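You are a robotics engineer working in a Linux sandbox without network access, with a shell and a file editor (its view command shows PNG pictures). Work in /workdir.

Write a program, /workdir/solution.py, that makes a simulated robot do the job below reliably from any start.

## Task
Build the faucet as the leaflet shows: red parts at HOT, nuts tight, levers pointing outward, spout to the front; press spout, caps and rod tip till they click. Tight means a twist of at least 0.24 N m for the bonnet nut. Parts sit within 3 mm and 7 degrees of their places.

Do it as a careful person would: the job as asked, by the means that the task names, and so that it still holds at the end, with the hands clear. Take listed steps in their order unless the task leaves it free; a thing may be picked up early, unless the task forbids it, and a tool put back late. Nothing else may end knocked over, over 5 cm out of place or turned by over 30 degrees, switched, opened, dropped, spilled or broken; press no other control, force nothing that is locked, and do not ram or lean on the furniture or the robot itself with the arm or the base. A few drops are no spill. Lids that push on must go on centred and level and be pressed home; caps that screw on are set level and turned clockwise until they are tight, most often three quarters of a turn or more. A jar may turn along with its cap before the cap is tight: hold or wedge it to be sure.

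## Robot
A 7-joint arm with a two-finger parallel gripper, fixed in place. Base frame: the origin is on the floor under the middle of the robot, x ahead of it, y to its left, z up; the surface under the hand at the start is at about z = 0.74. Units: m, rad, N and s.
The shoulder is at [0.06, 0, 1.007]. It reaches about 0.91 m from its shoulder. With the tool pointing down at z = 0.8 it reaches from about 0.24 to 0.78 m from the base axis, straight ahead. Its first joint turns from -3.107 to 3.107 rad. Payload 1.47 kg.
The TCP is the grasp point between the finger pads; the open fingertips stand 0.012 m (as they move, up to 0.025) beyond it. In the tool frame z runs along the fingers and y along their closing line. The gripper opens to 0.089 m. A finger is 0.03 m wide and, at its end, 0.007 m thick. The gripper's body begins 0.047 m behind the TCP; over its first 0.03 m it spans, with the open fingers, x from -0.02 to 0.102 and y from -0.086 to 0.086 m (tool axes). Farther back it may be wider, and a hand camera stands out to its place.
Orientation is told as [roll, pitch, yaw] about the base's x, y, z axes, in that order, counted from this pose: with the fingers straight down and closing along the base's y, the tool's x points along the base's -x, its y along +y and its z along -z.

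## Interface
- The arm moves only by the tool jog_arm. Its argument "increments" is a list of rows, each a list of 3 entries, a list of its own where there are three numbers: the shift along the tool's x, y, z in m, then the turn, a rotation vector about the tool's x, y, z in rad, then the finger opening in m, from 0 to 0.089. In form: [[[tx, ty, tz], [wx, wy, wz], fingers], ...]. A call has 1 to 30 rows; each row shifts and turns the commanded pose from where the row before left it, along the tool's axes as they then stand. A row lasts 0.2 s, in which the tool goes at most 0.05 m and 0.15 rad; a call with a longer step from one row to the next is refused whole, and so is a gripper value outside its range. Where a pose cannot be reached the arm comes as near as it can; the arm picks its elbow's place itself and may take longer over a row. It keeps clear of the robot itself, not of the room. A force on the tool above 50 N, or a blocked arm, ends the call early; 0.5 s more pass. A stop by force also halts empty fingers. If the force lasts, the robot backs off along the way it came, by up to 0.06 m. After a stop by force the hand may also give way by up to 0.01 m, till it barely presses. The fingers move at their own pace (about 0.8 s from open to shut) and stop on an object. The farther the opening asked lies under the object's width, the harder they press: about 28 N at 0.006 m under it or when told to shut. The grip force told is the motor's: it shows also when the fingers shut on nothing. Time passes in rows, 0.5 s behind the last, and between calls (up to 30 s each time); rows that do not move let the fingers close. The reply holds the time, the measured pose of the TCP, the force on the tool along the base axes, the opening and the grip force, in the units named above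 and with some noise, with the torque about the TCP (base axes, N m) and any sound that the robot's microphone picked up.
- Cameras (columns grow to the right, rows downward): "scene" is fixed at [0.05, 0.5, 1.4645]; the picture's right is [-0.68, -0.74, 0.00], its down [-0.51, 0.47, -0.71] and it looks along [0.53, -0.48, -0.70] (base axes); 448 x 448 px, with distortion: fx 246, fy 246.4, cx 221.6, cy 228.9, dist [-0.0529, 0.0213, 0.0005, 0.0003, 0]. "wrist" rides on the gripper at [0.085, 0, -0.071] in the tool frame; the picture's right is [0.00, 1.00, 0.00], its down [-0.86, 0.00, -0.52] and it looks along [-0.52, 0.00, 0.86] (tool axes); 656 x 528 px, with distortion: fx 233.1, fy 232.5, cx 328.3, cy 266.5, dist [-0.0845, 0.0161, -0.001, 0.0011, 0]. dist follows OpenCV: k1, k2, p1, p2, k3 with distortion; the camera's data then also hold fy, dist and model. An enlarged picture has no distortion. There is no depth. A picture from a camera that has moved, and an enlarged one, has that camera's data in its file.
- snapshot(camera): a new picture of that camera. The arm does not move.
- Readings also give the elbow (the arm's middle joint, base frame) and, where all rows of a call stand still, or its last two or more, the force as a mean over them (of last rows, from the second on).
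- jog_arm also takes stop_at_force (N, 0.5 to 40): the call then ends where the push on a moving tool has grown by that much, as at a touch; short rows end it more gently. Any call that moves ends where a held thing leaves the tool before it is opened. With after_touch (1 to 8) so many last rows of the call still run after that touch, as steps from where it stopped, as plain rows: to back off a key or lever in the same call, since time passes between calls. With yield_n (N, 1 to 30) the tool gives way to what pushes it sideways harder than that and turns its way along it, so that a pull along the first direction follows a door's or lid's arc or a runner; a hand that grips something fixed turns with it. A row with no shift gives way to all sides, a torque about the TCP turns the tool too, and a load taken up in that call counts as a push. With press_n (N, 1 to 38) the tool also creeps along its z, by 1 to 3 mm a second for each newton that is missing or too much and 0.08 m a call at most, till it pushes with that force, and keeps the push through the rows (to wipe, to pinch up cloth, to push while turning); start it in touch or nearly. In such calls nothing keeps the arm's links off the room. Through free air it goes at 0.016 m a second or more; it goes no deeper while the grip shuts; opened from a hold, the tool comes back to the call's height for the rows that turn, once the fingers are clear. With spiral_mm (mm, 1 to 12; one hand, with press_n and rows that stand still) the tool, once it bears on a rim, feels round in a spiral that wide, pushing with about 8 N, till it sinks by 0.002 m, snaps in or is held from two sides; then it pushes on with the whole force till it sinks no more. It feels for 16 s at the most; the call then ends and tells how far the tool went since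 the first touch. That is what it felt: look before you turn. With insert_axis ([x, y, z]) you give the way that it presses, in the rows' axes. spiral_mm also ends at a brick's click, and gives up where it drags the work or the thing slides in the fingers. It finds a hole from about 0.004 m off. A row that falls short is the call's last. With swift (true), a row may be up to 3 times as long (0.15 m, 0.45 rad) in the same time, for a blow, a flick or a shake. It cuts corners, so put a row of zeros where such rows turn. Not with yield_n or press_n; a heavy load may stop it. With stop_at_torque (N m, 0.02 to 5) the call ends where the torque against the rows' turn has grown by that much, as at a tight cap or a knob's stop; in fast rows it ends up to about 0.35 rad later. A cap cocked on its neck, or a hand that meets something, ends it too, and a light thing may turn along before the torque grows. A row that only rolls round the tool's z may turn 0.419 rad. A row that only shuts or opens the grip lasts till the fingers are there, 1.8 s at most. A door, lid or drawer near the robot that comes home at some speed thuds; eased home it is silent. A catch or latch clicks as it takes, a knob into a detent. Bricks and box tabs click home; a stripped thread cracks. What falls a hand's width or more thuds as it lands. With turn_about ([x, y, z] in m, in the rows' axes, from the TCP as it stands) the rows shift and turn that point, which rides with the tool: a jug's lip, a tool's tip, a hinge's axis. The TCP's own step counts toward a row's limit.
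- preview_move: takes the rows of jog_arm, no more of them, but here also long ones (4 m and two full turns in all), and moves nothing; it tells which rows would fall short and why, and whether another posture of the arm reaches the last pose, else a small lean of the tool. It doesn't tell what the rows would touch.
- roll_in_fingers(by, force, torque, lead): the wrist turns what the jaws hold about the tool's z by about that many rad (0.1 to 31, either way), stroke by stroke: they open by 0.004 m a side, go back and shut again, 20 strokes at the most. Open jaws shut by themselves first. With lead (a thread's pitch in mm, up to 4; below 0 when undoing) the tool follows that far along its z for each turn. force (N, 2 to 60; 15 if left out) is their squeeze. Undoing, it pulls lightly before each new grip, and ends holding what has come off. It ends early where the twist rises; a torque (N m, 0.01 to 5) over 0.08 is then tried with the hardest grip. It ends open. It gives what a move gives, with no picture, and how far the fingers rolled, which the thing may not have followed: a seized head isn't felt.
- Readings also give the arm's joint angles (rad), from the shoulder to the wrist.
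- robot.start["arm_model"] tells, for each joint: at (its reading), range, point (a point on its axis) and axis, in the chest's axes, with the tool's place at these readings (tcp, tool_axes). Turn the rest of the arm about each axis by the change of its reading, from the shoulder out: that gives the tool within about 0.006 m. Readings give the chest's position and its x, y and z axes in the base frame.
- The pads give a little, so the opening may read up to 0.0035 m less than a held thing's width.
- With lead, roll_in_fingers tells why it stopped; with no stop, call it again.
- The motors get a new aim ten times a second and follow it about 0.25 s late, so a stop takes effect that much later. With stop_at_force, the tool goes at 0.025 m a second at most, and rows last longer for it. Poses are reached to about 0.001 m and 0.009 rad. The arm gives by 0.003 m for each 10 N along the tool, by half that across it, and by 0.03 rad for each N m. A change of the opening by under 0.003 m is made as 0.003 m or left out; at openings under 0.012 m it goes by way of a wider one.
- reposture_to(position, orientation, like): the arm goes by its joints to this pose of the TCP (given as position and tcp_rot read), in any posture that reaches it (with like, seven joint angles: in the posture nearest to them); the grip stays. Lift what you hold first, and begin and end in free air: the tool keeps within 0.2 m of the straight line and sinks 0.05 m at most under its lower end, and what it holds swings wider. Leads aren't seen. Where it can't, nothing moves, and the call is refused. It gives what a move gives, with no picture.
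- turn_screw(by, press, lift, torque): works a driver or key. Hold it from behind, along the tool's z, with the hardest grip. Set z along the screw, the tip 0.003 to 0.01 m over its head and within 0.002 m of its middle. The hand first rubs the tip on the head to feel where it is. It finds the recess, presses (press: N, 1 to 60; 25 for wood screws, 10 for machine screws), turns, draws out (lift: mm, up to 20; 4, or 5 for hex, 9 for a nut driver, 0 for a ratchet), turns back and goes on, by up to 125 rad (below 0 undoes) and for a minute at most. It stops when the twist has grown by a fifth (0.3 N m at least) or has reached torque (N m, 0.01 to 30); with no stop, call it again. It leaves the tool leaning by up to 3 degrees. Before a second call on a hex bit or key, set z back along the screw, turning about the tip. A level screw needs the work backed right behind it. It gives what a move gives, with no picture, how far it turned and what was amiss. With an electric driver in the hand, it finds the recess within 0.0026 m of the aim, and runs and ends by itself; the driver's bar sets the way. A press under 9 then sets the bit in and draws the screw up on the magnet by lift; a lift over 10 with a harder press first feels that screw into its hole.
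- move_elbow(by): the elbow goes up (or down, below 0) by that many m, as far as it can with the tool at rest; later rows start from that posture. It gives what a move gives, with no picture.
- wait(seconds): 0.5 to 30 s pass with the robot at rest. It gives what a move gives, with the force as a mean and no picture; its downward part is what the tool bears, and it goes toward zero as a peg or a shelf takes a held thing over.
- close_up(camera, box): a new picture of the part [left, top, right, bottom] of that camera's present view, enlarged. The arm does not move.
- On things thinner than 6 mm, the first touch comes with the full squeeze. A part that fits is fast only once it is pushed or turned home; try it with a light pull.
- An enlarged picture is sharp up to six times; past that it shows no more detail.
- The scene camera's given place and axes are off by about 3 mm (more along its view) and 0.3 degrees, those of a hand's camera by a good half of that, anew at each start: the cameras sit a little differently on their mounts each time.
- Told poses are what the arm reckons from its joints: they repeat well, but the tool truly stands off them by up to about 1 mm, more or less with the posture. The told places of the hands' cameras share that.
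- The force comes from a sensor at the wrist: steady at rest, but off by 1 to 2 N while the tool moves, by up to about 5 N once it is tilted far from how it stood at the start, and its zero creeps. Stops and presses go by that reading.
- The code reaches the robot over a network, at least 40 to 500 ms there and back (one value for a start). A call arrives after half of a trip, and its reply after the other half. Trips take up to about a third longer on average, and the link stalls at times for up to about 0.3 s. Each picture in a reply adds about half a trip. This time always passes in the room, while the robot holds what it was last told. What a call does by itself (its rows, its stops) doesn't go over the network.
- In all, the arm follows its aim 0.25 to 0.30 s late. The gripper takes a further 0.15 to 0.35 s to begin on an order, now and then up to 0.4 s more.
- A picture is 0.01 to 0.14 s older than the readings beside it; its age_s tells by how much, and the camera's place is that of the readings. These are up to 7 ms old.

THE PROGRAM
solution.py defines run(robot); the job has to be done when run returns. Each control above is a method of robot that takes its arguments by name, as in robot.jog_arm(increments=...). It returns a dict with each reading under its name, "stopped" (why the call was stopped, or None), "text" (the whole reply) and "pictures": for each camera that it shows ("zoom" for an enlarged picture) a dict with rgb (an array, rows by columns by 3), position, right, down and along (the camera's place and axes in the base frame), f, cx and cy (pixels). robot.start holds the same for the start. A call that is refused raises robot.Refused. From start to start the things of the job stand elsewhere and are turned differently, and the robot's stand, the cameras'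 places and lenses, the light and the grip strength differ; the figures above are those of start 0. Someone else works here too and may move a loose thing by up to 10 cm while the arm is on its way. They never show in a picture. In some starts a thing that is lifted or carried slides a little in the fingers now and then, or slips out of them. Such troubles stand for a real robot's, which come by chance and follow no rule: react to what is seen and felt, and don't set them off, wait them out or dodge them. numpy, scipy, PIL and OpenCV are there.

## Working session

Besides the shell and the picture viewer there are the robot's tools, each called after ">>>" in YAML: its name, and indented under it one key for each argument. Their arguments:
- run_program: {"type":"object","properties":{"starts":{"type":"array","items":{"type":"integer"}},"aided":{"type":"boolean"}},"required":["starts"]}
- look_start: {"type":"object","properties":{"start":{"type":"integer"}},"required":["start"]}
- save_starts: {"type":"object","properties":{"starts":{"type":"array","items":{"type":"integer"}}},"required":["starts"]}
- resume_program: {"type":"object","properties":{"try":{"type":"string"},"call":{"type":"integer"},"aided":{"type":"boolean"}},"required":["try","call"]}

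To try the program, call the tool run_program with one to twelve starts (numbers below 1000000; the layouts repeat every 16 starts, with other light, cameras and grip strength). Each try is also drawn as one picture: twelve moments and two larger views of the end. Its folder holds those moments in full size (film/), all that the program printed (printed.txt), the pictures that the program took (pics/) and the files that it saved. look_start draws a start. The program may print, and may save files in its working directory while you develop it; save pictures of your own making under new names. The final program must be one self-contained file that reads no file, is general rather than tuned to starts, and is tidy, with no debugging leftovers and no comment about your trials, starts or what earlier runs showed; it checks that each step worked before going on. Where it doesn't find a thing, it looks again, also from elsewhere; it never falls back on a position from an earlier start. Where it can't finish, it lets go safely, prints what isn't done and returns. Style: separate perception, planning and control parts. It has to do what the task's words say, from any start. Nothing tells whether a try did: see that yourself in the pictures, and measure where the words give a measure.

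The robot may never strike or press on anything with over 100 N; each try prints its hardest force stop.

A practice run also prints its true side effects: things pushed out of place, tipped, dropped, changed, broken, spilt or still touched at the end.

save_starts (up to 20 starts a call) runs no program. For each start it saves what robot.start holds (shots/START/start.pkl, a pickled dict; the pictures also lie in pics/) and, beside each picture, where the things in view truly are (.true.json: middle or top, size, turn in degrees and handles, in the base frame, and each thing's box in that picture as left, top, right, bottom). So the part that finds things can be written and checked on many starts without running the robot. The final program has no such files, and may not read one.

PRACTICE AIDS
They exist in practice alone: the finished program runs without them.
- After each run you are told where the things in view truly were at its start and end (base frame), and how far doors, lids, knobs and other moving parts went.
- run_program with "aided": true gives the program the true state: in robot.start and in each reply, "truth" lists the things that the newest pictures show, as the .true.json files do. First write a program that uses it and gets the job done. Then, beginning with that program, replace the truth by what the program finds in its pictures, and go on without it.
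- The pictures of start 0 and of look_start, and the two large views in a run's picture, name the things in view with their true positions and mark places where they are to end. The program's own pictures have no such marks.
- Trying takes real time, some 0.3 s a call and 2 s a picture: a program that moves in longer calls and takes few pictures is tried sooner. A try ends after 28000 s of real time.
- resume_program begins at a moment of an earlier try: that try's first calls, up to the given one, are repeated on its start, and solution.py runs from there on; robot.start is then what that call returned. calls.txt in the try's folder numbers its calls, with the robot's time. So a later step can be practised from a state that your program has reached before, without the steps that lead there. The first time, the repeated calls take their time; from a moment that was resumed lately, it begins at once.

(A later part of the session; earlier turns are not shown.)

```bash
cd /workdir; cat src/e_control.py; cat dev/debug.py
```

```text
# ======================================================================================================
# Control
# ======================================================================================================

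class Trouble(Exception):
    """A step did not go as planned."""


class Dropped(Trouble):
    """The part has left the fingers."""


class Arm:
    """Moves the arm and the fingers, and keeps the latest readings."""
    GIVE = 0.6 * MM  # how far the tool yields to a newton

    def __init__(self, robot):
        self.robot, self.opening, self.holding, self.clicks = robot, WIDEST, None, 0
        self.zero = np.zeros(3)
        self.note(robot.start)

    def note(self, reply, aim=None):
        """Takes in a reply. The joints move in small jumps, so a small miss shifts the aim only in part."""
        self.reply, self.width = reply, reply["grip_width"]
        self.pose = Pose(reply["position"], Rotation.from_euler("xyz", reply["tcp_rot"]).as_matrix() @ DOWNWARD)
        self.force = np.array(reply.get("mean force", reply["contact_force"])) - self.zero
        self.clicks += any(word in str(reply.get("heard")) for word in ("snap", "click"))
        if aim is None or reply.get("stopped") or np.linalg.norm(self.pose.t - aim.t) > 1.3 * MM:
            self.aim = self.pose
        else:
            self.aim = aim.shifted(0.5 * (self.pose.t - aim.t)).turned(0.5 * turn_vector(self.pose.R @ aim.R.T))
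        if self.holding and self.width < max(self.holding - 6 * MM, self.holding / 2):
            self.holding = None
            raise Dropped("the part left the fingers")

    def rows(self, poses):
        return [[(a.R.T @ (b.t - a.t)).tolist(), turn_vector(a.R.T @ b.R).tolist(), float(self.opening)]
                for a, b in zip([self.aim, *poses], poses)]

    def near(self, pose, distance):
        return np.linalg.norm(self.pose.t - pose.t) < distance and np.trace(self.pose.R.T @ pose.R) > 2.998

    def follow(self, poses, **guards):
        """Runs through the poses. Returns False if the move was stopped on the way or fell short."""
        for k in range(0, len(poses), 30):
            batch = poses[k:k + 30]
            self.note(self.robot.jog_arm(increments=self.rows(batch), **guards), batch[-1])
            if self.reply["stopped"] or not self.near(batch[-1], 4 * MM):
                return False
        return True

    def path(self, *waypoints, step=0.04):
        poses, here = [], self.aim
        roll = wrap(roll_of(here) + self.reply["joint angles"][6]) - self.reply["joint angles"][6]
        for there in waypoints:
            leg, roll = between(here, there, roll, step)
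            poses, here = poses + leg, there
        return poses

    def move(self, *waypoints, step=0.04):
        """Moves through free air."""
        if self.follow(self.path(*waypoints, step=step)):
            return
        goal = waypoints[-1]
        if self.reply["stopped"] or np.linalg.norm(self.pose.t - goal.t) > 0.02 or not self.follow(self.path(goal)):
            raise Trouble(f"the arm fell short ({self.reply['stopped'] or 'out of reach'})")

    def settle(self, goal, point=np.zeros(3)):
        """Brings a point of the tool's frame precisely to its place, and zeroes the force there."""
        for _ in range(4):
            self.move(goal)
            miss = goal.inverse()(self.pose(point))
            if np.linalg.norm(miss[:2] - point[:2]) < 0.4 * MM and abs(miss[2] - point[2]) < 0.8 * MM:
                break
        self.zero, self.force = self.zero + self.force, np.zeros(3)

    def feel(self, goal, force=4, step=1.5 * MM):
        """Moves gently to the goal. Returns False if the tool touched something on the way."""
        return self.follow(self.path(goal, step=step), stop_at_force=force) and np.linalg.norm(self.force) < force

    def press(self, force, until=lambda: False):
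        """Pushes straight down with a rising force until `until` holds, then takes the load off again.
        Under load the arm bends outward, which the steps take back."""
        line = commanded = self.aim
        outward = unit((line.t - SHOULDER) * [1, 1, 0])
        for _ in range(14 + int(force / 2)):
            load = self.force[2]
            if load > force - 1 or until():
                break
            down = np.clip((force - load) * self.GIVE, 1 * MM, 3.5 * MM if load > 3 else 2 * MM)
            aside = 0.7 * (line.t - self.pose.t + self.force * self.GIVE) * [1, 1, 0]
            aside -= outward * 0.3 * down * (load > 1.5)
            goal = self.aim.shifted(aside - Z * down).turned(0.7 * turn_vector(line.R @ self.pose.R.T))
            commanded = commanded @ self.aim.inverse() @ goal
            self.follow(self.path(goal, step=2 * MM))
            if self.reply["stopped"]:
                commanded = self.pose
                break
        rest = line.shifted(Z * (self.pose.t[2] - line.t[2]))
        self.aim = commanded
        self.follow(self.path(rest, step=4 * MM))

    def rise(self, height):
        self.follow(self.path(self.aim.shifted(Z * height), step=0.015))

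    def back_off(self):
        """Lets go of whatever the fingers touch and draws the hand back."""
        self.set_fingers(self.width + 8 * MM if self.opening < self.width - 1 * MM else self.opening)
        self.follow(self.path(self.aim.shifted(-self.aim.axis * 0.045), step=0.015))

    def set_fingers(self, opening):
        self.opening, self.holding = float(np.clip(opening, 0, WIDEST)), None
        self.follow([self.aim] * 2)

    def grip(self, width):
        """Shuts the fingers. Returns whether they stopped on a thing of that width."""
        self.set_fingers(0)
        if width - 4.5 * MM < self.width < width + 1.5 * MM:
            self.holding = self.width
        return bool(self.holding)

    def screw(self, pitch, torque):
        """Turns what lies between the fingers clockwise. Returns whether it came up tight."""
        for _ in range(6):
            self.note(self.robot.roll_in_fingers(by=12, force=25, torque=torque, lead=pitch))
            self.opening = self.width
            if "twist" in str(self.reply["stopped"]) and abs(self.reply["fingers rolled"]) < 0.15:
                return True
        return False


# ---- development only ----
import time as _time, traceback as _tb, pickle as _pk, sys as _sys
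np.set_printoptions(suppress=True, linewidth=200)
_N = [0]; _T0 = _time.time(); _B = []; _TRUTH = {}
def _log(*a):
    b = _B[0] if _B else None
    print(f"[{_CALLS[0]}|{b.arm.reply['time']:.0f}]" if b else '', *a, flush=True)
_CALLS = [0]
def _dump(views, mesh, pose, tag):
    ims = []
    for v in views:
        im = v.rgb[..., ::-1].copy()
        for p in v.outline(mesh, pose, 220)[1]: cv2.circle(im, tuple(int(round(c * 16)) for c in p), 14, (255, 0, 255), -1, cv2.LINE_AA, 4)
        ims.append(cv2.resize(im, (492, 396), interpolation=cv2.INTER_AREA))
    _N[0] += 1; cv2.imwrite(f'o{_N[0]:03d}_{tag}.jpg', np.hstack(ims))
def _name(mesh):
    return next((k.lower() for k, v in globals().items() if v is mesh and k.isupper()), 'mesh')
def _true(mesh, pose):
    c = pose(mesh.centre); key = {'bell': 'bell', 'cap': 'cap', 'tip': 'tip', 'rod': 'lift rod'}.get(_name(mesh), _name(mesh))
    T = [t for t in _TRUTH.get('now', []) if key in t['name']]
    if not T: return ''
    t = min(T, key=lambda t: np.linalg.norm(c - t['centre']))
    return f"err {((c - t['centre']) / MM).round(1)} tilt {t.get('tilt')} yaw {t.get('yaw')}"
_refine = refine
def refine(views, mesh, pose, *a, **k):
    p, s = _refine(views, mesh, pose, *a, **k)
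    who = _sys._getframe(1).f_code.co_name
    if who in ('take', 'insert', 'check', 'sight'):
        R = _B[0].arm.pose.R
        _log(f"  {who} {_name(mesh)} s={s:.2f} d(tool)={((p(mesh.centre) - pose(mesh.centre)) @ R / MM).round(1)} r={(turn_vector(p.R @ pose.R.T) @ R / DEG).round(1)}", _true(mesh, p))
        _dump(views, mesh, p, f'{who}_{_name(mesh)}')
    return p, s
_fit_resting = fit_resting
def fit_resting(views, kind, guess, mat, *a, **k):
    p, s = _fit_resting(views, kind, guess, mat, *a, **k)
    _log(f"  locate {kind.name} s={s:.2f} at {(p.t / MM).round(1)} moved {((p(kind.mesh.centre) - guess(kind.mesh.centre)) / MM).round(1)} tilt {p.tilt / DEG:.1f} yaw {p.yaw / DEG:.0f}", _true(kind.mesh, p))
    _dump(views, kind.mesh, p, 'locate_' + _name(kind.mesh))
    _pk.dump(dict(views=[(v.rgb, v.f, v.centre, v.camera.t, v.camera.R) for v in views], guess=(guess.t, guess.R), pose=(p.t, p.R), kind=kind.name, mat=(mat.frame.t, mat.frame.R, mat.half, mat.tint, mat.table_tint), truth=_TRUTH.get('now')), open(f'o{_N[0]:03d}_locate.pkl', 'wb')) if kind.mesh in (SPOUT, BELL, ROD) or s < 0.55 else None
    return p, s
_plan_transfer = plan_transfer
def plan_transfer(o, kind, pose, seats, *a, **k):
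    t = _time.time(); r = _plan_transfer(o, kind, pose, seats, *a, **k)
    if 'limit' in k: return r
    if r:
        h = pose @ r.grip; lean, roll = lean_of(h), roll_of(h)
        _log(f"  plan cost {r.cost:.2f} grip-lean {np.arccos(min(1,-r.grip.axis[2])) / DEG:.0f} lean {np.linalg.norm(lean) / DEG:.0f} roll {roll:.2f} at {(r.grip.inverse().t / MM).round(1)} open {r.opening / MM:.0f} ({_time.time() - t:.1f}s)")
    else: _log('  no plan', f'({_time.time() - t:.1f}s)')
    return r
def _wrap(cls, name, after):
    old = getattr(cls, name)
    def f(self, *a, **k):
        r = old(self, *a, **k); after(self, r, *a, **k); return r
    setattr(cls, name, f)
_note = Arm.note
def _note2(self, reply, aim=None):
    if reply.get('heard'): _log('    heard', reply['heard'], 'F', reply['contact_force'])
    if reply.get('stopped') and 'changed by as much' not in reply['stopped']: _log('    stopped:', reply['stopped'])
    _note(self, reply, aim)
Arm.note = _note2
def _felt(s, r, goal, *a, **k):
    if not r: _log(f'    touch {((s.pose.t - goal.t) / MM).round(1)} F {s.force.round(1)}')
_wrap(Arm, 'feel', _felt)
_wrap(Arm, 'grip', lambda s, r, w: _log(f'    grip {s.width / MM:.1f} of {w / MM:.1f} F {s.force.round(1)} {s.reply["finger_force"]}N'))
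_wrap(Arm, 'press', lambda s, r, f, *a, **k: _log(f'    pressed {f} rest F {s.force.round(1)} z {s.pose.t[2]:.4f}'))
_wrap(Arm, 'screw', lambda s, r, *a, **k: _log(f'    screw {r} z {s.pose.t[2]:.4f}'))
def _spotted(s, r, views, spots, kinds, *a, **k):
    _log('spot', [(p.kind.name, round(float(p.score), 2), (s.deck.inverse()(p.centre)[:2] / MM).round().astype(int).tolist()) for p in s.parts if p.kind in kinds and not p.seated], 'missing', [k.name for k in kinds if s.missing(k)])
    _N[0] += 1
    _pk.dump(dict(views=[(v.rgb, v.f, v.centre, v.camera.t, v.camera.R, 0, 0) for v in views], deck=(s.deck.t, s.deck.R), mat=(s.mat.frame.t, s.mat.frame.R, s.mat.half, s.mat.tint, s.mat.table_tint), truth=_TRUTH.get('now')), open(f'o{_N[0]:03d}_survey.pkl', 'wb'))
_wrap(Bench, 'spot', _spotted)
_fit = Fitter.run
def _fit2(self):
    _log(f'STEP {self.step} real {_time.time() - _T0:.0f}s')
    return _fit(self)
Fitter.run = _fit2
_tinit = Trouble.__init__
def _tinit2(self, *a):
    _log('TROUBLE', *a, 'at', _B[0].arm.pose.t.round(3), 'in', [f.name for f in _tb.extract_stack()[-6:-1]]); _tinit(self, *a)
Trouble.__init__ = _tinit2
_fit_in_hand = fit_in_hand
def fit_in_hand(view, mesh, hand, held):
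    h, s = _fit_in_hand(view, mesh, hand, held)
    _log(f"  in_hand {_name(mesh)} s={s:.2f} d(tool)={((h(mesh.centre) - held(mesh.centre)) / MM).round(1)} r={(turn_vector(h.R @ held.R.T) / DEG).round(1)}", _true(mesh, hand @ h))
    _dump([view], mesh, hand @ h, 'in_hand_' + _name(mesh))
    if s < 0.55 or np.linalg.norm(h.t - held.t) > 2 * MM: _pk.dump(dict(view=(view.rgb, view.f, view.centre, view.camera.t, view.camera.R), hand=(hand.t, hand.R), held=(held.t, held.R), mesh=_name(mesh), width=_B[0].arm.width, truth=_TRUTH.get('now')), open(f'o{_N[0]:03d}_hand.pkl', 'wb'))
    return h, s
_fit_on_post = fit_on_post
def fit_on_post(views, kind, seat):
    p, s = _fit_on_post(views, kind, seat); off = seat.inverse() @ p
    _log(f"  on_post {kind.name} s={s:.2f} off {(off.t / MM).round(1)} tilt {off.tilt / DEG:.0f}", _true(kind.mesh, p))
    _dump(views, kind.mesh, p, 'on_post'); return p, s
_init = Bench.__init__
def _init2(self, robot, *a):
    _init(self, robot, *a); _B[:] = [self]
Bench.__init__ = _init2
class _Robot:
    def __init__(self, robot): self._r = robot
    def __getattr__(self, name):
        f = getattr(self._r, name)
        if not callable(f) or isinstance(f, type): return f
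        def g(**k):
            _CALLS[0] += 1; r = f(**k)
            if isinstance(r, dict) and r.get('truth'): _TRUTH['now'] = r['truth']['things'] if isinstance(r['truth'], dict) else r['truth']
            return r
        return g
_run = run
def run(robot):
    _run(_Robot(robot)); _log(f'END real {_time.time() - _T0:.0f}s')
```

```bash
cd /workdir; cat src/f_job.py
```

```text
# ======================================================================================================
# The job: keeping track of the bench
# ======================================================================================================

SURE = 0.65  # the score from which a part that was seen from afar needs no closer look


class Bench:
    """Knows where everything is, and moves the camera about to find out."""

    def __init__(self, robot):
        self.robot, self.arm = robot, Arm(robot)
        self.eye = Eye(robot, self.arm)
        self.mat = self.deck = self.valves = None
        self.parts, self.fixtures = [], []
        self.decoys = []  # kinds and places that looked right from afar but not from near
        self.shunned = []  # hand poses with which the present step has been tried
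        self.toppled = set()  # kinds of which a part may have fallen over

    def things(self, but=None):
        return self.fixtures + [(part.kind.mesh, part.pose) for part in self.parts if part is not but]

    def obstacles(self, but=None):
        return Obstacles(self.mat, self.deck, self.things(but))

    def loose(self, kind):
        return [part for part in self.parts if part.kind is kind and not part.seated]

    def missing(self, kind):
        return kind.count - sum(part.kind is kind for part in self.parts)

    def place_deck(self, deck):
        self.deck, self.fixtures = deck, [(mesh, deck @ place) for mesh, place in FITTINGS.values()]

    def go(self, goal, part=None, held=None):
        """Takes the hand to the goal, over the things on the way."""
        load = part and held(part.kind.mesh.vertices)
        self.arm.move(*plan_way(self.obstacles(part), self.arm.aim, goal, self.arm.opening, load))

    def see(self, mesh, pose, margin=0.012, but=None):
        """A picture of a thing from where the hand is now."""
        point = pose(mesh.centre)
        around = [(m, p) for m, p in self.things(but) if m is not mesh and np.linalg.norm(p(m.centre) - point) < 0.13]
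        return self.eye.look(point, mesh.radius + margin, around)

    def approach(self, point, radius, distance, roll, slant=0.55):
        """Brings the camera to where it sees a ball around the point."""
        hand = plan_view(self.obstacles(), self.eye.mount, self.arm.opening, point, radius, distance, roll, slant)
        if hand is None:
            raise Trouble("there is no place to look from")
        self.go(hand)

    def find_deck(self):
        """Finds the mat and the deck on it, first with the scene's camera, then from above."""
        scene = View.of(self.robot.snapshot(camera="scene")["pictures"]["scene"])
        mat = find_mat(scene, TABLE_HEIGHT + MAT_THICKNESS)
        here = azimuth(mat.frame.t if mat else self.arm.pose.t)
        for heading in here + np.array([0, 0.3, -0.3, 0.7, -0.7, -1.2, -1.7]):
            lookout = hand_pose([SHOULDER[0] + 0.47 * np.cos(heading), 0.47 * np.sin(heading), 1.1])
            self.arm.move(self.arm.aim.shifted(Z * max(1.06 - self.arm.aim.t[2], 0)), lookout)
            view = self.eye.wide()
            self.mat = find_mat(view, TABLE_HEIGHT + MAT_THICKNESS)
            rough = self.mat and find_slab(view, self.mat)
            if rough:
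                view = self.eye.look(rough.t, 0.15)
                deck, score = fit_deck(view, rough)
                self.valves = red_side(view, deck)
                if score > 0.3 and self.valves:
                    return self.place_deck(deck)
        raise Trouble("the deck is not in sight")

    def touch_deck(self):
        """The height of the deck's foot, felt with the shut fingers on its top."""
        arm = self.arm
        arm.opening = 0.0
        spot = self.deck([0, 0.05, SLAB_TOP + fingertips(0)])
        hand = hand_pose(spot + Z * 8 * MM, wrap(self.deck.yaw - azimuth(spot)))
        self.go(hand)
        arm.settle(hand)
        if arm.feel(hand.shifted(-Z * 20 * MM), force=2.5, step=0.8 * MM):
            raise Trouble("the deck is not where it was seen")
        height = arm.pose.t[2] - fingertips(0) - SLAB_TOP
        arm.move(hand.shifted(Z * 0.04))
        arm.opening = WIDEST
        return height

    def calibrate(self):
        """Looks at the deck's fittings from all sides to learn how the camera sits on the hand."""
        height, sightings = self.touch_deck(), []
        plan = [("left", 0.18, -1.6, 0.6), ("left", 0.18, 0, 0.6), ("left", 0.18, 1.6, 0.6), ("stub", 0.3, 1.9, 0.3),
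                ("stub", 0.18, 0.5, 0.6), ("stub", 0.3, -1.9, 0.5), ("right", 0.18, -1.6, 0.6),
                ("right", 0.18, 0, 0.6), ("right", 0.18, 1.6, 0.6)]
        for name, distance, roll, slant in plan:
            mesh, place = FITTINGS[name]
            pose = self.deck @ place
            self.approach(pose(mesh.centre), mesh.radius, distance, roll, slant)
            view = self.see(mesh, pose, margin=0.008)
            pose = search([view.coarse(pose.t, 0.5 * MM)], mesh, [pose], disc(0.01, 0.7 * MM))[0][1]
            pose, score = refine([view], mesh, pose, [0.003, 0.003, 0.001, 0, 0, 0])
            if score > 0.55:
                sightings.append((self.arm.pose, place(mesh.centre), view.camera.inverse()(pose(mesh.centre))))
        if len(sightings) < 5:
            raise Trouble("the deck's fittings do not show clearly")
        self.eye.mount, deck = calibrate(sightings, self.eye.mount, self.deck, height)
        self.place_deck(deck)
        self.mat.frame.t[2] = deck.t[2]

    def overview(self, point, roll=0.0):
        self.arm.opening = WIDEST
        self.approach(point, 0.165, 0.4, wrap(self.deck.yaw - azimuth(point)) + roll, 0.35)
        return self.eye.look(point, 0.165)

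    def spot(self, views, spots, kinds):
        """Adds the missing parts that the pictures show at the spots."""
        for kind in filter(self.missing, kinds):
            known = [thing for thing in self.things() if not kind.holder or thing[0] is not kind.holder.mesh]
            for part in find_parts(views, kind, self.mat, spots, [(SLAB, self.deck), *known], kind in self.toppled):
                misleading = any(what is kind and np.linalg.norm(part.centre - at) < 0.015 for what, at in self.decoys)
                if self.missing(kind) and part.score > 0.42 and not misleading and not part.overlaps(known):
                    self.parts.append(part)
                    known.append((kind.mesh, part.pose))
                    self.note_holder(part)

    def note_holder(self, part):
        """A tall part that stands has its holder under it."""
        holder = part.kind.holder
        if holder and part.pose.tilt < 0.15 and part.score > SURE:
            beneath = [other for other in self.loose(holder) if np.linalg.norm(other.pose.t - part.pose.t) < 0.01]
            if beneath or self.missing(holder):
                self.parts = [other for other in self.parts if other not in beneath]
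                self.parts.append(Part(holder, upright([*part.pose.t[:2], self.deck.t[2]]), 1.0))

    def survey(self, kinds, roll=0.0, reach=0.0):
        """Looks over the whole mat and the table around it, as far as `reach` more than usual."""
        (depth, length), frame = self.mat.half, self.mat.frame
        tiles = [(x * (depth * 0.6 + reach / 2), y * (length * 0.82 + reach), 0)
                 for x, y in ((-1, -1), (1, -1), (1, 0), (-1, 0), (-1, 1), (1, 1))]
        views = [self.overview(point, roll) for point in frame(tiles)]
        if self.mat.table_tint is None:
            self.mat = trim_mat(views, self.mat, self.deck)
        xs = np.arange(-depth - 0.06 - reach, depth + 0.035 + reach, 5 * MM)
        ys = np.arange(-length - 0.08 - reach, length + 0.08 + reach, 5 * MM)
        self.spot(views, grid(frame, xs, ys).reshape(-1, 3), kinds)

    def verify(self, kind):
        """Takes a close look at the doubtful parts of a kind. Returns whether all of that kind are known."""
        for part in self.loose(kind):
            if part.score < SURE and not self.locate(part):
                self.parts.remove(part)
                self.decoys.append((kind, part.centre))
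        return not self.missing(kind)

    def look_for(self, kind, point=None):
        """Looks for the missing parts of a kind, first around the point, then everywhere."""
        for roll in (0, 1.3) if point is not None else ():
            if self.verify(kind):
                return
            point = np.array([*point[:2], self.deck.t[2]])
            self.spot([self.overview(point, roll)], point + disc(0.14, 5 * MM), [kind])
        for roll, reach in ((0.7, 0), (-0.7, 0.08)):
            if self.verify(kind):
                return
            self.survey([kind], roll, reach)
        if not self.verify(kind):
            self.decoys.clear()

    def take_stock(self):
        """Finds all loose parts anew, and makes sure of the tall ones first."""
        self.parts = [part for part in self.parts if part.seated or part.kind.name not in KINDS]
        self.survey(KINDS.values())
        for kind in sorted(KINDS.values(), key=lambda kind: -kind.mesh.radius):
            self.look_for(kind)
        for spout in self.loose(KINDS["spout"]):
            self.look_for(PEG, spout.centre)

    def close_views(self, mesh, pose, but=None):
        """Pictures of a thing from two sides."""
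        views, self.arm.opening = [], WIDEST
        for roll in (0.9, -0.9) if roll_of(self.arm.aim) > 0 else (-0.9, 0.9):
            self.approach(pose(mesh.centre), mesh.radius, 0.19 + 0.7 * mesh.radius, roll)
            views.append(self.see(mesh, pose, margin=0.016, but=but))
        return views

    def locate(self, part):
        """Measures a loose part. Returns False if it is not there."""
        kind, views = part.kind, self.close_views(part.kind.mesh, part.pose)
        fits = [fit_resting(views, kind, part.pose, self.mat)]
        if fits[0][1] < 0.55:
            coarse, spots = [view.coarse(part.centre, 0.6 * MM) for view in views], part.centre + disc(0.03, 4 * MM)
            others = find_parts(coarse, kind, self.mat, spots, [(SLAB, self.deck)], kind in self.toppled)
            fits += [fit_resting(views, kind, other.pose, self.mat) for other in others[:2]]
        pose, score = max(fits, key=lambda fit: fit[1])
        if score < 0.42:
            return False
        part.pose, part.score = pose, 1.0
        self.note_holder(part)
        return True


# ======================================================================================================
# The job: the leaflet's steps
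# ======================================================================================================

@dataclass
class Step:
    """A part and its place: the fitting, its foot's height over the mat in mm, and its headings on the deck."""
    kind: str
    fitting: str
    height: float
    headings: tuple = tuple(range(0, 360, 15))
    finish: str = None
    sinks: float = 0  # how far it goes down when it is screwed or pressed home

    def __str__(self):
        return f"{self.kind} ({self.fitting})"


def leaflet(hot, cold):
    outward = {"left": (90,), "right": (-90,)}
    return [*(Step("ring", fitting, 20) for fitting in (hot, "stub", cold)),
            Step("red cartridge", hot, 24, (90, -90)), Step("blue cartridge", cold, 24, (90, -90)),
            *(Step("nut", valve, 40.9, finish="screw", sinks=4.7) for valve in (hot, cold)),
            *(Step("bell", valve, 30) for valve in (hot, cold)),
            *(Step("lever", valve, 76, outward[valve]) for valve in (hot, cold)),
            Step("red cap", hot, 93.5, finish="push", sinks=1.5), Step("blue cap", cold, 93.5, finish="push", sinks=1.5),
            Step("rod", "guide", 20), Step("tip", "guide", 106.6, finish="push", sinks=1.6),
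            Step("spout", "stub", 31.5, (180,), finish="press", sinks=1.5)]


class Handler:
    """Takes one part, carries it and sets it down."""
    NUDGES = [(0, 0, 0), (0.8, 0, 0), (-0.8, 0, 0), (0, 0.7, 0), (0, -0.7, 0), (0, 0, 4), (0, 0, -4), (1.6, 0, 0),
              (-1.6, 0, 0), (0.8, 0.8, 0), (-0.8, -0.8, 0), (0.8, -0.8, 0), (-0.8, 0.8, 0)]

    def __init__(self, bench, part):
        self.bench, self.arm, self.part, self.kind = bench, bench.arm, part, part.kind
        self.held = None  # the part's pose in the tool's frame

    def take(self, transfer):
        """Grips the part and lifts it."""
        bench, arm, part, kind = self.bench, self.arm, self.part, self.kind
        hand = part.pose @ transfer.grip
        back = fingertips(transfer.opening) - transfer.grip.inverse()(kind.mesh.vertices)[:, 2].min() + 0.018
        arm.opening = transfer.opening
        bench.shunned.append(hand)
        bench.go(hand.shifted(-hand.axis * back))
        pose, score = refine([bench.see(kind.mesh, part.pose)], kind.mesh, part.pose,
                             [1 * MM, 1 * MM, 0.3 * MM, 0.005, 0.005, 0.02], reaches=(8, 4, 3))
        if score < 0.35 or np.linalg.norm(pose.t - part.pose.t) > 3 * MM:
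            raise Trouble(f"the {kind.name} has moved")
        part.pose, hand = pose, pose @ transfer.grip
        arm.settle(hand.shifted(-hand.axis * (back - 0.012)))
        if not arm.feel(hand, step=3 * MM):
            if not arm.near(hand, 1.5 * MM):
                raise Trouble(f"something is in the way at the {kind.name}")
            arm.move(arm.aim.shifted(Z * 1 * MM))
        if not arm.grip(kind.width * MM):
            raise Trouble(f"the fingers missed the {kind.name}")
        held = arm.pose.inverse() @ part.pose
        self.held = held.shifted(-Y * held([0, 0, kind.band[0] * MM])[1])
        arm.move(arm.aim.shifted(Z * 0.03), step=0.01)

    def look_in_hand(self):
        """Measures how the part sits in the fingers."""
        mesh, hand = self.kind.mesh, self.arm.pose
        view = self.bench.eye.look((hand @ self.held)(mesh.centre), mesh.radius + 0.008)
        held, score = fit_in_hand(view, mesh, hand, self.held)
        if score > 0.35:
            self.held = held
        self.part.pose = hand @ self.held

    def carry(self, seats, entry):
        """Carries the part to beside and above the best of the seats, from where the camera sees both.
        Returns that seat and the opening to let go with."""
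        obstacles = self.bench.obstacles(self.part)
        for _ in range(4):
            held, plan = self.held, plan_seat(obstacles, self.kind, self.held.inverse(), seats)
            if plan is None:
                break
            seat, hand = plan[0], plan[0] @ held.inverse()
            aside = -0.035 * unit(hand.R[:, 0] * [1, 1, 0])
            hover = max(entry + 0.02, obstacles.top_along(seat.t, seat.t + aside, 0.028) - seat.t[2] + 0.01)
            goal = hand.shifted(aside + Z * hover)
            if np.linalg.norm(goal.t - self.arm.aim.t) > 0.09 or self.part.pose.t[2] < seat.t[2] + hover - 0.01:
                self.bench.go(goal, self.part, held)
            else:
                self.arm.move(goal)
            self.look_in_hand()
            if np.linalg.norm(self.held.t - held.t) < 2.5 * MM and np.trace(self.held.R.T @ held.R) > 2.995:
                return plan
        raise Trouble(f"the {self.kind.name} is held badly")

    def insert(self, seats, mesh, pose):
        """Lowers the part onto or into a post. Returns the opening to let go with."""
        arm, part = self.arm, self.part
        entry = pose(mesh.vertices)[:, 2].max() - seats[0].t[2]
        for nudges in (self.NUDGES[:7], self.NUDGES):
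            seat, opening = self.carry(seats, entry)
            seen, score = refine([self.bench.see(mesh, pose, margin=0.004)], mesh, pose,
                                 [0.8 * MM, 0.8 * MM, 0, 0, 0, 0.01], reaches=(10, 5, 3))
            seat = seat.shifted((seen(mesh.centre) - pose(mesh.centre)) * [1, 1, 0] * (score > 0.35))
            above = seat.shifted(Z * (part.pose.t[2] - seat.t[2])) @ self.held.inverse()
            arm.move(above)
            height, across = entry, upright([0, 0, 0], np.arctan2(*above.R[1::-1, 0]))
            for x, y, twist in nudges:
                if twist and not self.kind.sides:
                    continue
                hand = seat.shifted(across([x * MM, y * MM, 0])).turned(Z * twist * DEG) @ self.held.inverse()
                arm.settle(hand.shifted(Z * (height + 3 * MM)), self.held.t)
                arm.feel(hand.shifted(-Z * 2 * MM), step=2.5 * MM if height > 0.02 else 1.5 * MM)
                part.pose = arm.pose @ self.held
                height = part.pose.t[2] - seat.t[2]
                if height < 1.7 * MM:
                    return opening
                arm.move(arm.aim.shifted(Z * 3 * MM))
            arm.move(above, step=0.01)
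            part.pose = arm.pose @ self.held
        raise Trouble(f"the {self.kind.name} does not go down")

    def let_go(self, opening):
        self.arm.set_fingers(opening)
        self.arm.move(self.arm.aim.shifted(-self.arm.aim.axis * 0.045), step=0.015)

    def rests(self):
        """Poses in which the part can be left for a while: on or in its holder, or on a free spot of the mat."""
        bench, kind = self.bench, self.kind
        spot = free_spot(bench.obstacles(self.part), bench.mat, bench.deck)
        holder = self.free_holder()
        return [pose.shifted(holder.pose.t if holder and pose.tilt < 0.1 else spot)
                for pose in attitudes(kind, toppled=True, turned=True) if pose.tilt > 0.1 or holder or not kind.holder]

    def free_holder(self):
        others = [part.pose.t for part in self.bench.loose(self.kind.holder) and self.bench.parts
                  if part.kind.holder and part is not self.part]
        return next((holder for holder in self.bench.loose(self.kind.holder)
                     if all(np.linalg.norm(holder.pose.t - at) > 0.012 for at in others)), None)

    def put_down(self, rests):
        """Leaves the held part in the best of the rests."""
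        arm, holder = self.arm, self.free_holder()
        plan = plan_seat(self.bench.obstacles(self.part), self.kind, self.held.inverse(), rests)
        if plan is None:
            raise Trouble(f"there is no place to put the {self.kind.name} down")
        rests = [rest for rest in rests if np.allclose(rest.t[2], plan[0].t[2]) and abs(rest.tilt - plan[0].tilt) < 0.01]
        if holder and plan[0].tilt < 0.1:
            opening = self.insert(rests, holder.kind.mesh, holder.pose)
        else:
            rest, opening = self.carry(rests, 0.0)
            hand = rest @ self.held.inverse()
            arm.settle(hand.shifted(Z * 0.012))
            arm.feel(hand.shifted(-Z * 4 * MM), force=2.5)
            self.part.pose = arm.pose @ self.held
        self.let_go(opening)

    def take_for(self, seats, located=False):
        """Takes the part in a grip that suits the seats, putting it down in between where that is needed."""
        bench, part = self.bench, self.part
        for _ in range(5):
            if not located and not bench.locate(part):
                raise Trouble(f"the {self.kind.name} is not where it was")
            obstacles, located = bench.obstacles(part), False
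            transfer = plan_transfer(obstacles, self.kind, part.pose, seats, bench.shunned)
            if transfer:
                return self.take(transfer)
            if self.free_holder():
                bench.locate(self.free_holder())
            transfer = plan_detour(obstacles, self.kind, part.pose, seats, self.rests())
            if transfer is None:
                break
            self.take(transfer)
            self.put_down(transfer.seats)
        raise Trouble(f"the hand cannot get at the {self.kind.name}")


class Fitter:
    """Carries out one step of the leaflet."""

    def __init__(self, bench, step):
        self.bench, self.arm, self.step, self.kind = bench, bench.arm, step, KINDS[step.kind]
        foot = bench.deck @ FITTINGS[step.fitting][1]
        self.seats = [foot @ upright([0, 0, step.height * MM], heading * DEG) for heading in step.headings]
        stems = [(part.kind.mesh, part.pose) for part in bench.parts
                 if part.seated and part.kind.mesh in (CARTRIDGE, ROD) and np.linalg.norm(part.pose.t - foot.t) < 0.03]
        self.post = stems[0] if stems else (FITTINGS[step.fitting][0], foot)
        self.handler, self.placed, self.askew, self.clicks = None, False, False, 0

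    @property
    def part(self):
        return self.handler.part

    def nearest_seat(self):
        return max(self.seats, key=lambda seat: np.trace(seat.R.T @ self.part.pose.R))

    def clicked(self):
        return self.arm.clicks > self.clicks

    def place(self):
        """Brings a part to its seat and lets go of it there."""
        bench, arm = self.bench, self.arm
        if not self.askew:
            bench.look_for(self.kind)
            if not bench.loose(self.kind):
                raise Trouble(f"the {self.kind.name} is nowhere to be seen")
            self.handler = Handler(bench, min(bench.loose(self.kind), key=lambda part: np.linalg.norm(
                part.centre - self.seats[0].t) + part.pose.tilt))
        self.handler.take_for(self.seats, located=self.askew)
        self.clicks = arm.clicks
        opening = self.handler.insert(self.seats, *self.post)
        if self.step.finish in ("push", "press"):
            arm.press(12 if self.step.finish == "push" else 42, self.clicked)
        self.handler.let_go(opening)
        self.part.pose, self.placed = self.nearest_seat(), True

    def screw(self):
        """Screws the nut down until it is tight."""
        arm, kind = self.arm, self.kind
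        hand = hand_pose(self.part.pose.t + Z * (kind.band[0] * MM + fingertips(kind.width * MM)))
        arm.opening = (kind.width + 14) * MM
        self.bench.go(hand.shifted(Z * 0.045))
        arm.settle(hand.shifted(Z * 0.02))
        if not arm.feel(hand, step=3 * MM):
            raise Trouble("something is in the way at the nut")
        arm.settle(hand)
        tight = arm.screw(pitch=1.5, torque=0.35)
        self.handler.let_go(arm.opening)
        if not tight:
            raise Trouble("the nut does not come tight")

    def push(self):
        """Presses the part home with the shut fingertips."""
        arm, points = self.arm, self.kind.mesh.surface
        top = points[np.hypot(*points[:, :2].T) < 4 * MM, 2].max()
        hand = hand_pose(self.part.pose.t + Z * (top + fingertips(0)))
        self.bench.go(hand.shifted(Z * 0.04))
        arm.set_fingers(0)
        arm.settle(hand.shifted(Z * 5 * MM))
        arm.feel(hand.shifted(-Z * 4 * MM), force=3)
        arm.press(42, self.clicked)
        arm.move(hand.shifted(Z * 0.03))
        if not self.clicked():
            raise Trouble(f"the {self.kind.name} does not click")

    def sits(self, pose, low, high):
        """Whether a pose is on the seat's axis, level and rightly turned, and between two heights over it in mm."""
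        off = self.nearest_seat().inverse() @ pose
        turned = bool(self.kind.sides) and abs(off.yaw) > 6 * DEG
        return np.hypot(*off.t[:2]) < 2.5 * MM and low < off.t[2] / MM < high and off.tilt < 6.5 * DEG and not turned

    def check(self):
        """Looks whether the part is home: from where the hand is and, if in doubt, from two more sides."""
        mesh, sinks = self.kind.mesh, self.step.sinks
        home = self.nearest_seat().shifted(-Z * sinks * MM)
        self.arm.set_fingers(0.06)
        views = [self.bench.see(mesh, home)]
        for doubt in (False, True):
            views += self.bench.close_views(mesh, home) if doubt else []
            shifts = np.arange(-2, 12, 0.4)[:, None] * Z * MM
            pose = search([view.coarse(home.t, 0.4 * MM) for view in views], mesh, [home], shifts)[0][1]
            pose, score = refine(views, mesh, pose, [0.4 * MM, 0.4 * MM, 3 * MM, 0.03, 0.03, 0.05])
            if score > 0.5 and self.sits(pose, -sinks - 2.2, -sinks + 2.2):
                self.part.pose, self.part.seated = home.turned(Z * (home.inverse() @ pose).yaw), True
                return
        raise Trouble(f"the {self.kind.name} does not sit right")

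    def recover(self):
        """Frees the hand after trouble, and finds out where things are now."""
        bench, arm = self.bench, self.arm
        if arm.holding:
            arm.rise(0.04)
            self.handler.put_down(self.handler.rests())
        arm.back_off()
        self.placed = self.askew = False
        if self.handler and self.handler.held:
            bench.toppled.add(self.kind)
            seat = self.nearest_seat()
            pose, score = fit_on_post(bench.close_views(self.kind.mesh, seat.shifted(Z * 0.01)), self.kind, seat)
            if score > 0.55:
                self.part.pose = pose
                self.placed = self.sits(pose, -self.step.sinks - 2, 2)
                self.askew = not self.placed
                return
        self.handler = None
        bench.take_stock()

    def run(self):
        self.bench.shunned = []
        for attempt in range(7):
            try:
                if attempt:
                    self.recover()
                if not self.placed:
                    self.place()
                if self.step.finish == "screw":
                    self.screw()
                if self.step.finish in ("push", "press") and not self.clicked():
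                    self.push()
                return self.check()
            except Trouble as trouble:
                print(f"{self.step}: {trouble}")
        raise Trouble(f"{self.step} failed again and again")


def run(robot):
    bench, steps = Bench(robot), leaflet("left", "right")
    try:
        bench.find_deck()
        bench.calibrate()
        bench.take_stock()
        steps = leaflet(*bench.valves)
        while steps:
            Fitter(bench, steps[0]).run()
            steps.pop(0)
        print("The faucet is built.")
    except Trouble as trouble:
        print(f"Stopped: {trouble}. Not done: {', '.join(map(str, steps))}.")
    bench.arm.back_off()
    bench.arm.rise(0.1)
```

```bash
cd /workdir; ls runs | tail -20; cat runs/023_start6/printed.txt | cut -c1-220 | head -150
```

```text
017_start3
017_start5
017_start6
017_start8
017_start9
018_start2
019_start0
020_start0
021_start12
021_start14
021_start5
021_start9
022_start5
023_start12
023_start14
023_start15
023_start5
023_start6
023_start7
023_start9
[8|13]     touch [ 0.3  0.4 12.7] F [-0.1 -0.2  0.5]
[39|62] spot [('nut', 1.17, [49, -275]), ('nut', 1.16, [49, 273]), ('red cartridge', 0.74, [50, -199]), ('blue cartridge', 0.76, [50, 198]), ('red cap', 1.15, [-185, -23]), ('blue cap', 1.04, [-183, 368]), ('ring', 0.86,
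[43|101]   locate bell s=0.52 at [752.1  74.7 741.1] moved [0.2 3.6 0.4] tilt 0.6 yaw -7 err [-0.1  0.6  1.6] tilt 0 yaw 150.0
[43|101]   locate bell s=0.53 at [752.1  74.6 741.1] moved [0.3 0.  0.3] tilt 0.6 yaw -0 err [-0.1  0.6  1.6] tilt 0 yaw 150.0
[43|101]   locate bell s=0.52 at [752.1  74.6 741. ] moved [0.3 0.  0.3] tilt 0.6 yaw -1 err [-0.1  0.6  1.5] tilt 0 yaw 150.0
[45|105] spot [('peg', 1.0, [-80, -341])] missing []
[45|105] STEP ring (stub) real 207s
[49|113]   locate ring s=0.57 at [291.9 394.3 749.9] moved [-1.1  0.5 -3.2] tilt 2.0 yaw -1 err [-0.   0.4  0.9] tilt 0 yaw 152.0
[49|113]   plan cost 0.17 grip-lean 0 lean 2 roll -0.01 at [ 0.   0.  24.5] open 65 (1.0s)
[51|117]   take ring s=0.52 d(tool)=[ 0.5 -0.1 -0.6] r=[ 0.1  0.1 -0.2] err [0.2 0.9 1.5] tilt 0 yaw 152.0
[55|122]     grip 50.8 of 51.0 F [ 0.1 -0.   0.2] 28.1N
[58|126]   in_hand ring s=0.76 d(tool)=[ 1.9 -0.1 -2.3] r=[-0.1  1.8 -0.2] err [1.1 1.9 3.9] tilt 2 yaw 138.0
[60|127]   in_hand ring s=0.78 d(tool)=[ 0.1  0.  -0.1] r=[-0.   0.  -0.5] err [1.8 2.6 4. ] tilt 0 yaw 138.0
[61|127]   insert stub s=0.30 d(tool)=[ 0.   0.1 -0. ] r=[0. 0. 0.] 
[66|135]     touch [1.3 1.6 6.2] F [ 2.8  2.3 -1.3]
[69|139]     touch [1.  1.1 5.1] F [0.5 0.6 0.6]
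[72|142]     touch [ 0.  -0.6  7.3] F [ 0.1  0.4 -1.6]
[76|147]     touch [0.4 0.1 7.1] F [0.8 0.1 0.5]
[80|151]     touch [0.3 0.8 6.8] F [0.1 0.  0.5]
[84|155]   in_hand ring s=0.78 d(tool)=[ 0.1 -0.  -0.2] r=[ 0.1  3.6 -0.6] err [1.2 1.6 3.1] tilt 4 yaw 137.0
[85|155]   insert stub s=0.29 d(tool)=[-0.1  0.1  0. ] r=[-0. -0. -0.] 
[89|162]     touch [-0.4 -0.   8.6] F [-0.3 -0.3  0.6]
[95|168]     touch [1.  1.2 5.7] F [ 2.4  2.1 -1.1]
[98|171]     touch [-0.1  0.3  8.6] F [-0.4 -0.1  0.6]
[104|177]     touch [ 0.2 -0.   8.5] F [ 0.2 -0.2  0.4]
[107|180]     touch [0.4 0.5 7.3] F [0.2 0.8 0.6]
[113|186]     touch [0.3 0.4 5.8] F [ 0.7  1.2 -0.7]
[119|192]     touch [-0.3 -0.4  8.4] F [ 0.2  0.1 -0.3]
[122|196]     touch [1.1 0.4 6.1] F [0.6 0.4 1.1]
[128|201]     touch [0.3 0.4 7.8] F [-0.1 -0.2  0.6]
[134|208]     touch [0.7 0.6 6.4] F [-0.1  0.1  0.7]
[139|212]     touch [ 0.3 -0.2  7.4] F [ 0.6 -0.2  0.7]
[141|215] TROUBLE the ring does not go down at [0.449 0.393 0.848] in ['run', '_fit2', 'run', 'place', 'insert']
ring (stub): the ring does not go down
[142|216] TROUBLE there is no place to put the ring down at [0.448 0.393 0.888] in ['run', '_fit2', 'run', 'recover', 'put_down']
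ring (stub): there is no place to put the ring down
[143|217] TROUBLE there is no place to put the ring down at [0.448 0.393 0.928] in ['run', '_fit2', 'run', 'recover', 'put_down']
ring (stub): there is no place to put the ring down
[144|219] TROUBLE there is no place to put the ring down at [0.448 0.393 0.968] in ['run', '_fit2', 'run', 'recover', 'put_down']
ring (stub): there is no place to put the ring down
[145|220] TROUBLE there is no place to put the ring down at [0.448 0.394 1.008] in ['run', '_fit2', 'run', 'recover', 'put_down']
ring (stub): there is no place to put the ring down
[146|221] TROUBLE there is no place to put the ring down at [0.448 0.393 1.049] in ['run', '_fit2', 'run', 'recover', 'put_down']
ring (stub): there is no place to put the ring down
[147|222] TROUBLE there is no place to put the ring down at [0.448 0.393 1.088] in ['run', '_fit2', 'run', 'recover', 'put_down']
ring (stub): there is no place to put the ring down
[147|222] TROUBLE ring (stub) failed again and again at [0.448 0.393 1.088] in ['<module>', 'run', 'run', '_fit2', 'run']
Stopped: ring (stub) failed again and again. Not done: ring (stub), rod (guide), tip (guide), spout (stub).
[148|222]     heard thud F [-0.1, 0.4, 0.0]
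[150|227] END real 376s
```

```bash
cd /workdir; ls runs/023_start6/ runs/023_start6/*/ | head -80; cat dev/lib.py; cat dev/mont.py
```

```text
runs/023_start6/:
calls.txt
film
film.png
o001_survey.pkl
o002_locate.pkl
o002_locate_bell.jpg
o003_locate.pkl
o003_locate_bell.jpg
o004_locate.pkl
o004_locate_bell.jpg
o005_survey.pkl
o006_locate_ring.jpg
o007_take_ring.jpg
o008_hand.pkl
o008_in_hand_ring.jpg
o009_in_hand_ring.jpg
o010_insert_stub.jpg
o011_in_hand_ring.jpg
o012_insert_stub.jpg
pics
printed.txt
solution.py

runs/023_start6/film/:
00_0s.png
01_5s.png
02_26s.png
03_37s.png
04_55s.png
05_98s.png
06_119s.png
07_135s.png
08_162s.png
09_180s.png
10_212s.png
11_227s.png

runs/023_start6/pics/:
000_scene.json
000_scene.png
000_wrist.json
000_wrist.png
001_wrist.json
001_wrist.png
002_scene.json
002_scene.png
004_wrist.json
004_wrist.png
005_zoom.json
005_zoom.png
014_zoom.json
014_zoom.png
016_zoom.json
016_zoom.png
019_zoom.json
019_zoom.png
021_zoom.json
021_zoom.png
024_zoom.json
024_zoom.png
026_zoom.json
026_zoom.png
029_zoom.json
029_zoom.png
032_zoom.json
032_zoom.png
034_zoom.json
034_zoom.png
037_zoom.json
037_zoom.png
039_zoom.json
039_zoom.png
041_zoom.json
041_zoom.png
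044_zoom.json
044_zoom.png
047_zoom.json
047_zoom.png
049_zoom.json
import glob,pickle,json,sys,os,time
for _f in sorted(glob.glob('/workdir/src/[a-y]*.py')): exec(compile(open(_f).read(),_f,'exec'))
np.set_printoptions(suppress=True,linewidth=160)
def pngpic(fn):
    z=json.load(open(fn[:-4]+'.json')); z['rgb']=cv2.imread(fn)[...,::-1].copy(); return z
def truth(s):
    T={}
    for c in ('scene','wrist'):
        for t in json.load(open(f'/workdir/shots/{s%16}/pics/000_{c}.true.json'))['things']: T[(t['name'],tuple(t['centre']))]=t
    return list(T.values())
def overlay(v,items,s=1.0,gamma=0.75,n=400):
    im=(255*(v.rgb[...,::-1]/255.)**gamma).astype(np.uint8).copy()
    im=cv2.resize(im,None,fx=s,fy=s,interpolation=cv2.INTER_AREA)
    for mesh,pose in items:
        _,px,_=v.outline(mesh,pose,n)
        for p in px: cv2.circle(im,tuple(int(round(c*16)) for c in (p+.5)*s-.5),10,(255,0,255),-1,cv2.LINE_AA,4)
    return im
def sheet(ims,cols,fn='/tmp/a.png'):
    h=max(i.shape[0] for i in ims); w=max(i.shape[1] for i in ims)
    W=np.zeros((h*((len(ims)+cols-1)//cols),w*cols,3),np.uint8)
    for k,i in enumerate(ims): W[k//cols*h:k//cols*h+i.shape[0],k%cols*w:k%cols*w+i.shape[1]]=i
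    cv2.imwrite(fn,W)
def truedeck(s):
    T=truth(s); c=[np.array(t['centre']) for t in T if 'cartridge' in t['name']]
    yaw=[t['yaw'] for t in T if 'cartridge' in t['name']][0]+90
    return upright(np.r_[((c[0]+c[1])/2)[:2],.749],yaw*DEG)@Pose([-.05,0,0])
def loadsurvey(fn):
    d=pickle.load(open(fn,'rb'))
    vs=[View(rgb,f,c,Pose(t,R)) for rgb,f,c,t,R,ht,hR in d['views']]
    return vs,Pose(*d['deck']),Mat(Pose(*d['mat'][:2]),*d['mat'][2:])
import sys,glob
from PIL import Image, ImageDraw
# usage: mont.py out cols scale rot files...
out=sys.argv[1]; cols=int(sys.argv[2]); sc=float(sys.argv[3]); rot=int(sys.argv[4]); fs=sys.argv[5:]
ims=[Image.open(f).convert('RGB').rotate(rot,expand=True) for f in fs]
w=int(max(i.width for i in ims)*sc); h=int(max(i.height for i in ims)*sc)
W=Image.new('RGB',(w*cols,h*((len(ims)+cols-1)//cols)))
for k,(i,f) in enumerate(zip(ims,fs)):
    i=i.resize((int(i.width*sc),int(i.height*sc)),Image.LANCZOS)
    ImageDraw.Draw(i).text((2,2),f.split('/')[-1][:-4],fill=(255,255,0))
    W.paste(i,((k%cols)*w,(k//cols)*h))
W.save(out)
```

```bash
cd /workdir; R=runs/023_start6; python3 dev/mont.py /tmp/a.png 2 1.0 0 $R/o007_take_ring.jpg $R/o009_in_hand_ring.jpg $R/o010_insert_stub.jpg $R/o011_in_hand_ring.jpg $R/pics/014_zoom.png $R/pics/005_zoom.png; head -60 $R/calls.txt | cut -c1-120
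```

```text
1 0.1 s snapshot
2 0.3 s snapshot
3 4.9 s jog_arm
4 5.0 s snapshot
5 5.3 s close_up
6 9.2 s jog_arm
7 10.2 s jog_arm
8 13.4 s jog_arm
9 14.4 s jog_arm
10 18.7 s jog_arm
11 18.8 s close_up
12 22.4 s jog_arm
13 22.5 s close_up
14 26.1 s jog_arm
15 26.2 s close_up
16 28.4 s jog_arm
17 28.6 s close_up
18 32.0 s jog_arm
19 32.1 s close_up
20 36.9 s jog_arm
21 37.0 s close_up
22 39.1 s jog_arm
23 39.2 s close_up
24 42.8 s jog_arm
25 42.9 s close_up
26 46.5 s jog_arm
27 46.6 s close_up
28 50.1 s jog_arm
29 50.2 s close_up
30 52.1 s jog_arm
31 52.2 s close_up
32 55.0 s jog_arm
33 55.1 s close_up
34 57.0 s jog_arm
35 57.2 s close_up
36 60.3 s jog_arm
37 60.4 s close_up
38 62.3 s jog_arm
39 62.4 s close_up
40 97.5 s jog_arm
41 97.6 s close_up
42 101.4 s jog_arm
43 101.5 s close_up
44 104.7 s jog_arm
45 104.8 s close_up
46 108.9 s jog_arm
47 109.0 s close_up
48 112.8 s jog_arm
49 112.9 s close_up
50 116.8 s jog_arm
51 116.9 s close_up
52 117.9 s jog_arm
53 118.7 s jog_arm
54 120.2 s jog_arm
55 122.2 s jog_arm
56 123.6 s jog_arm
57 125.9 s jog_arm
58 126.0 s close_up
59 127.3 s jog_arm
60 127.4 s close_up
```

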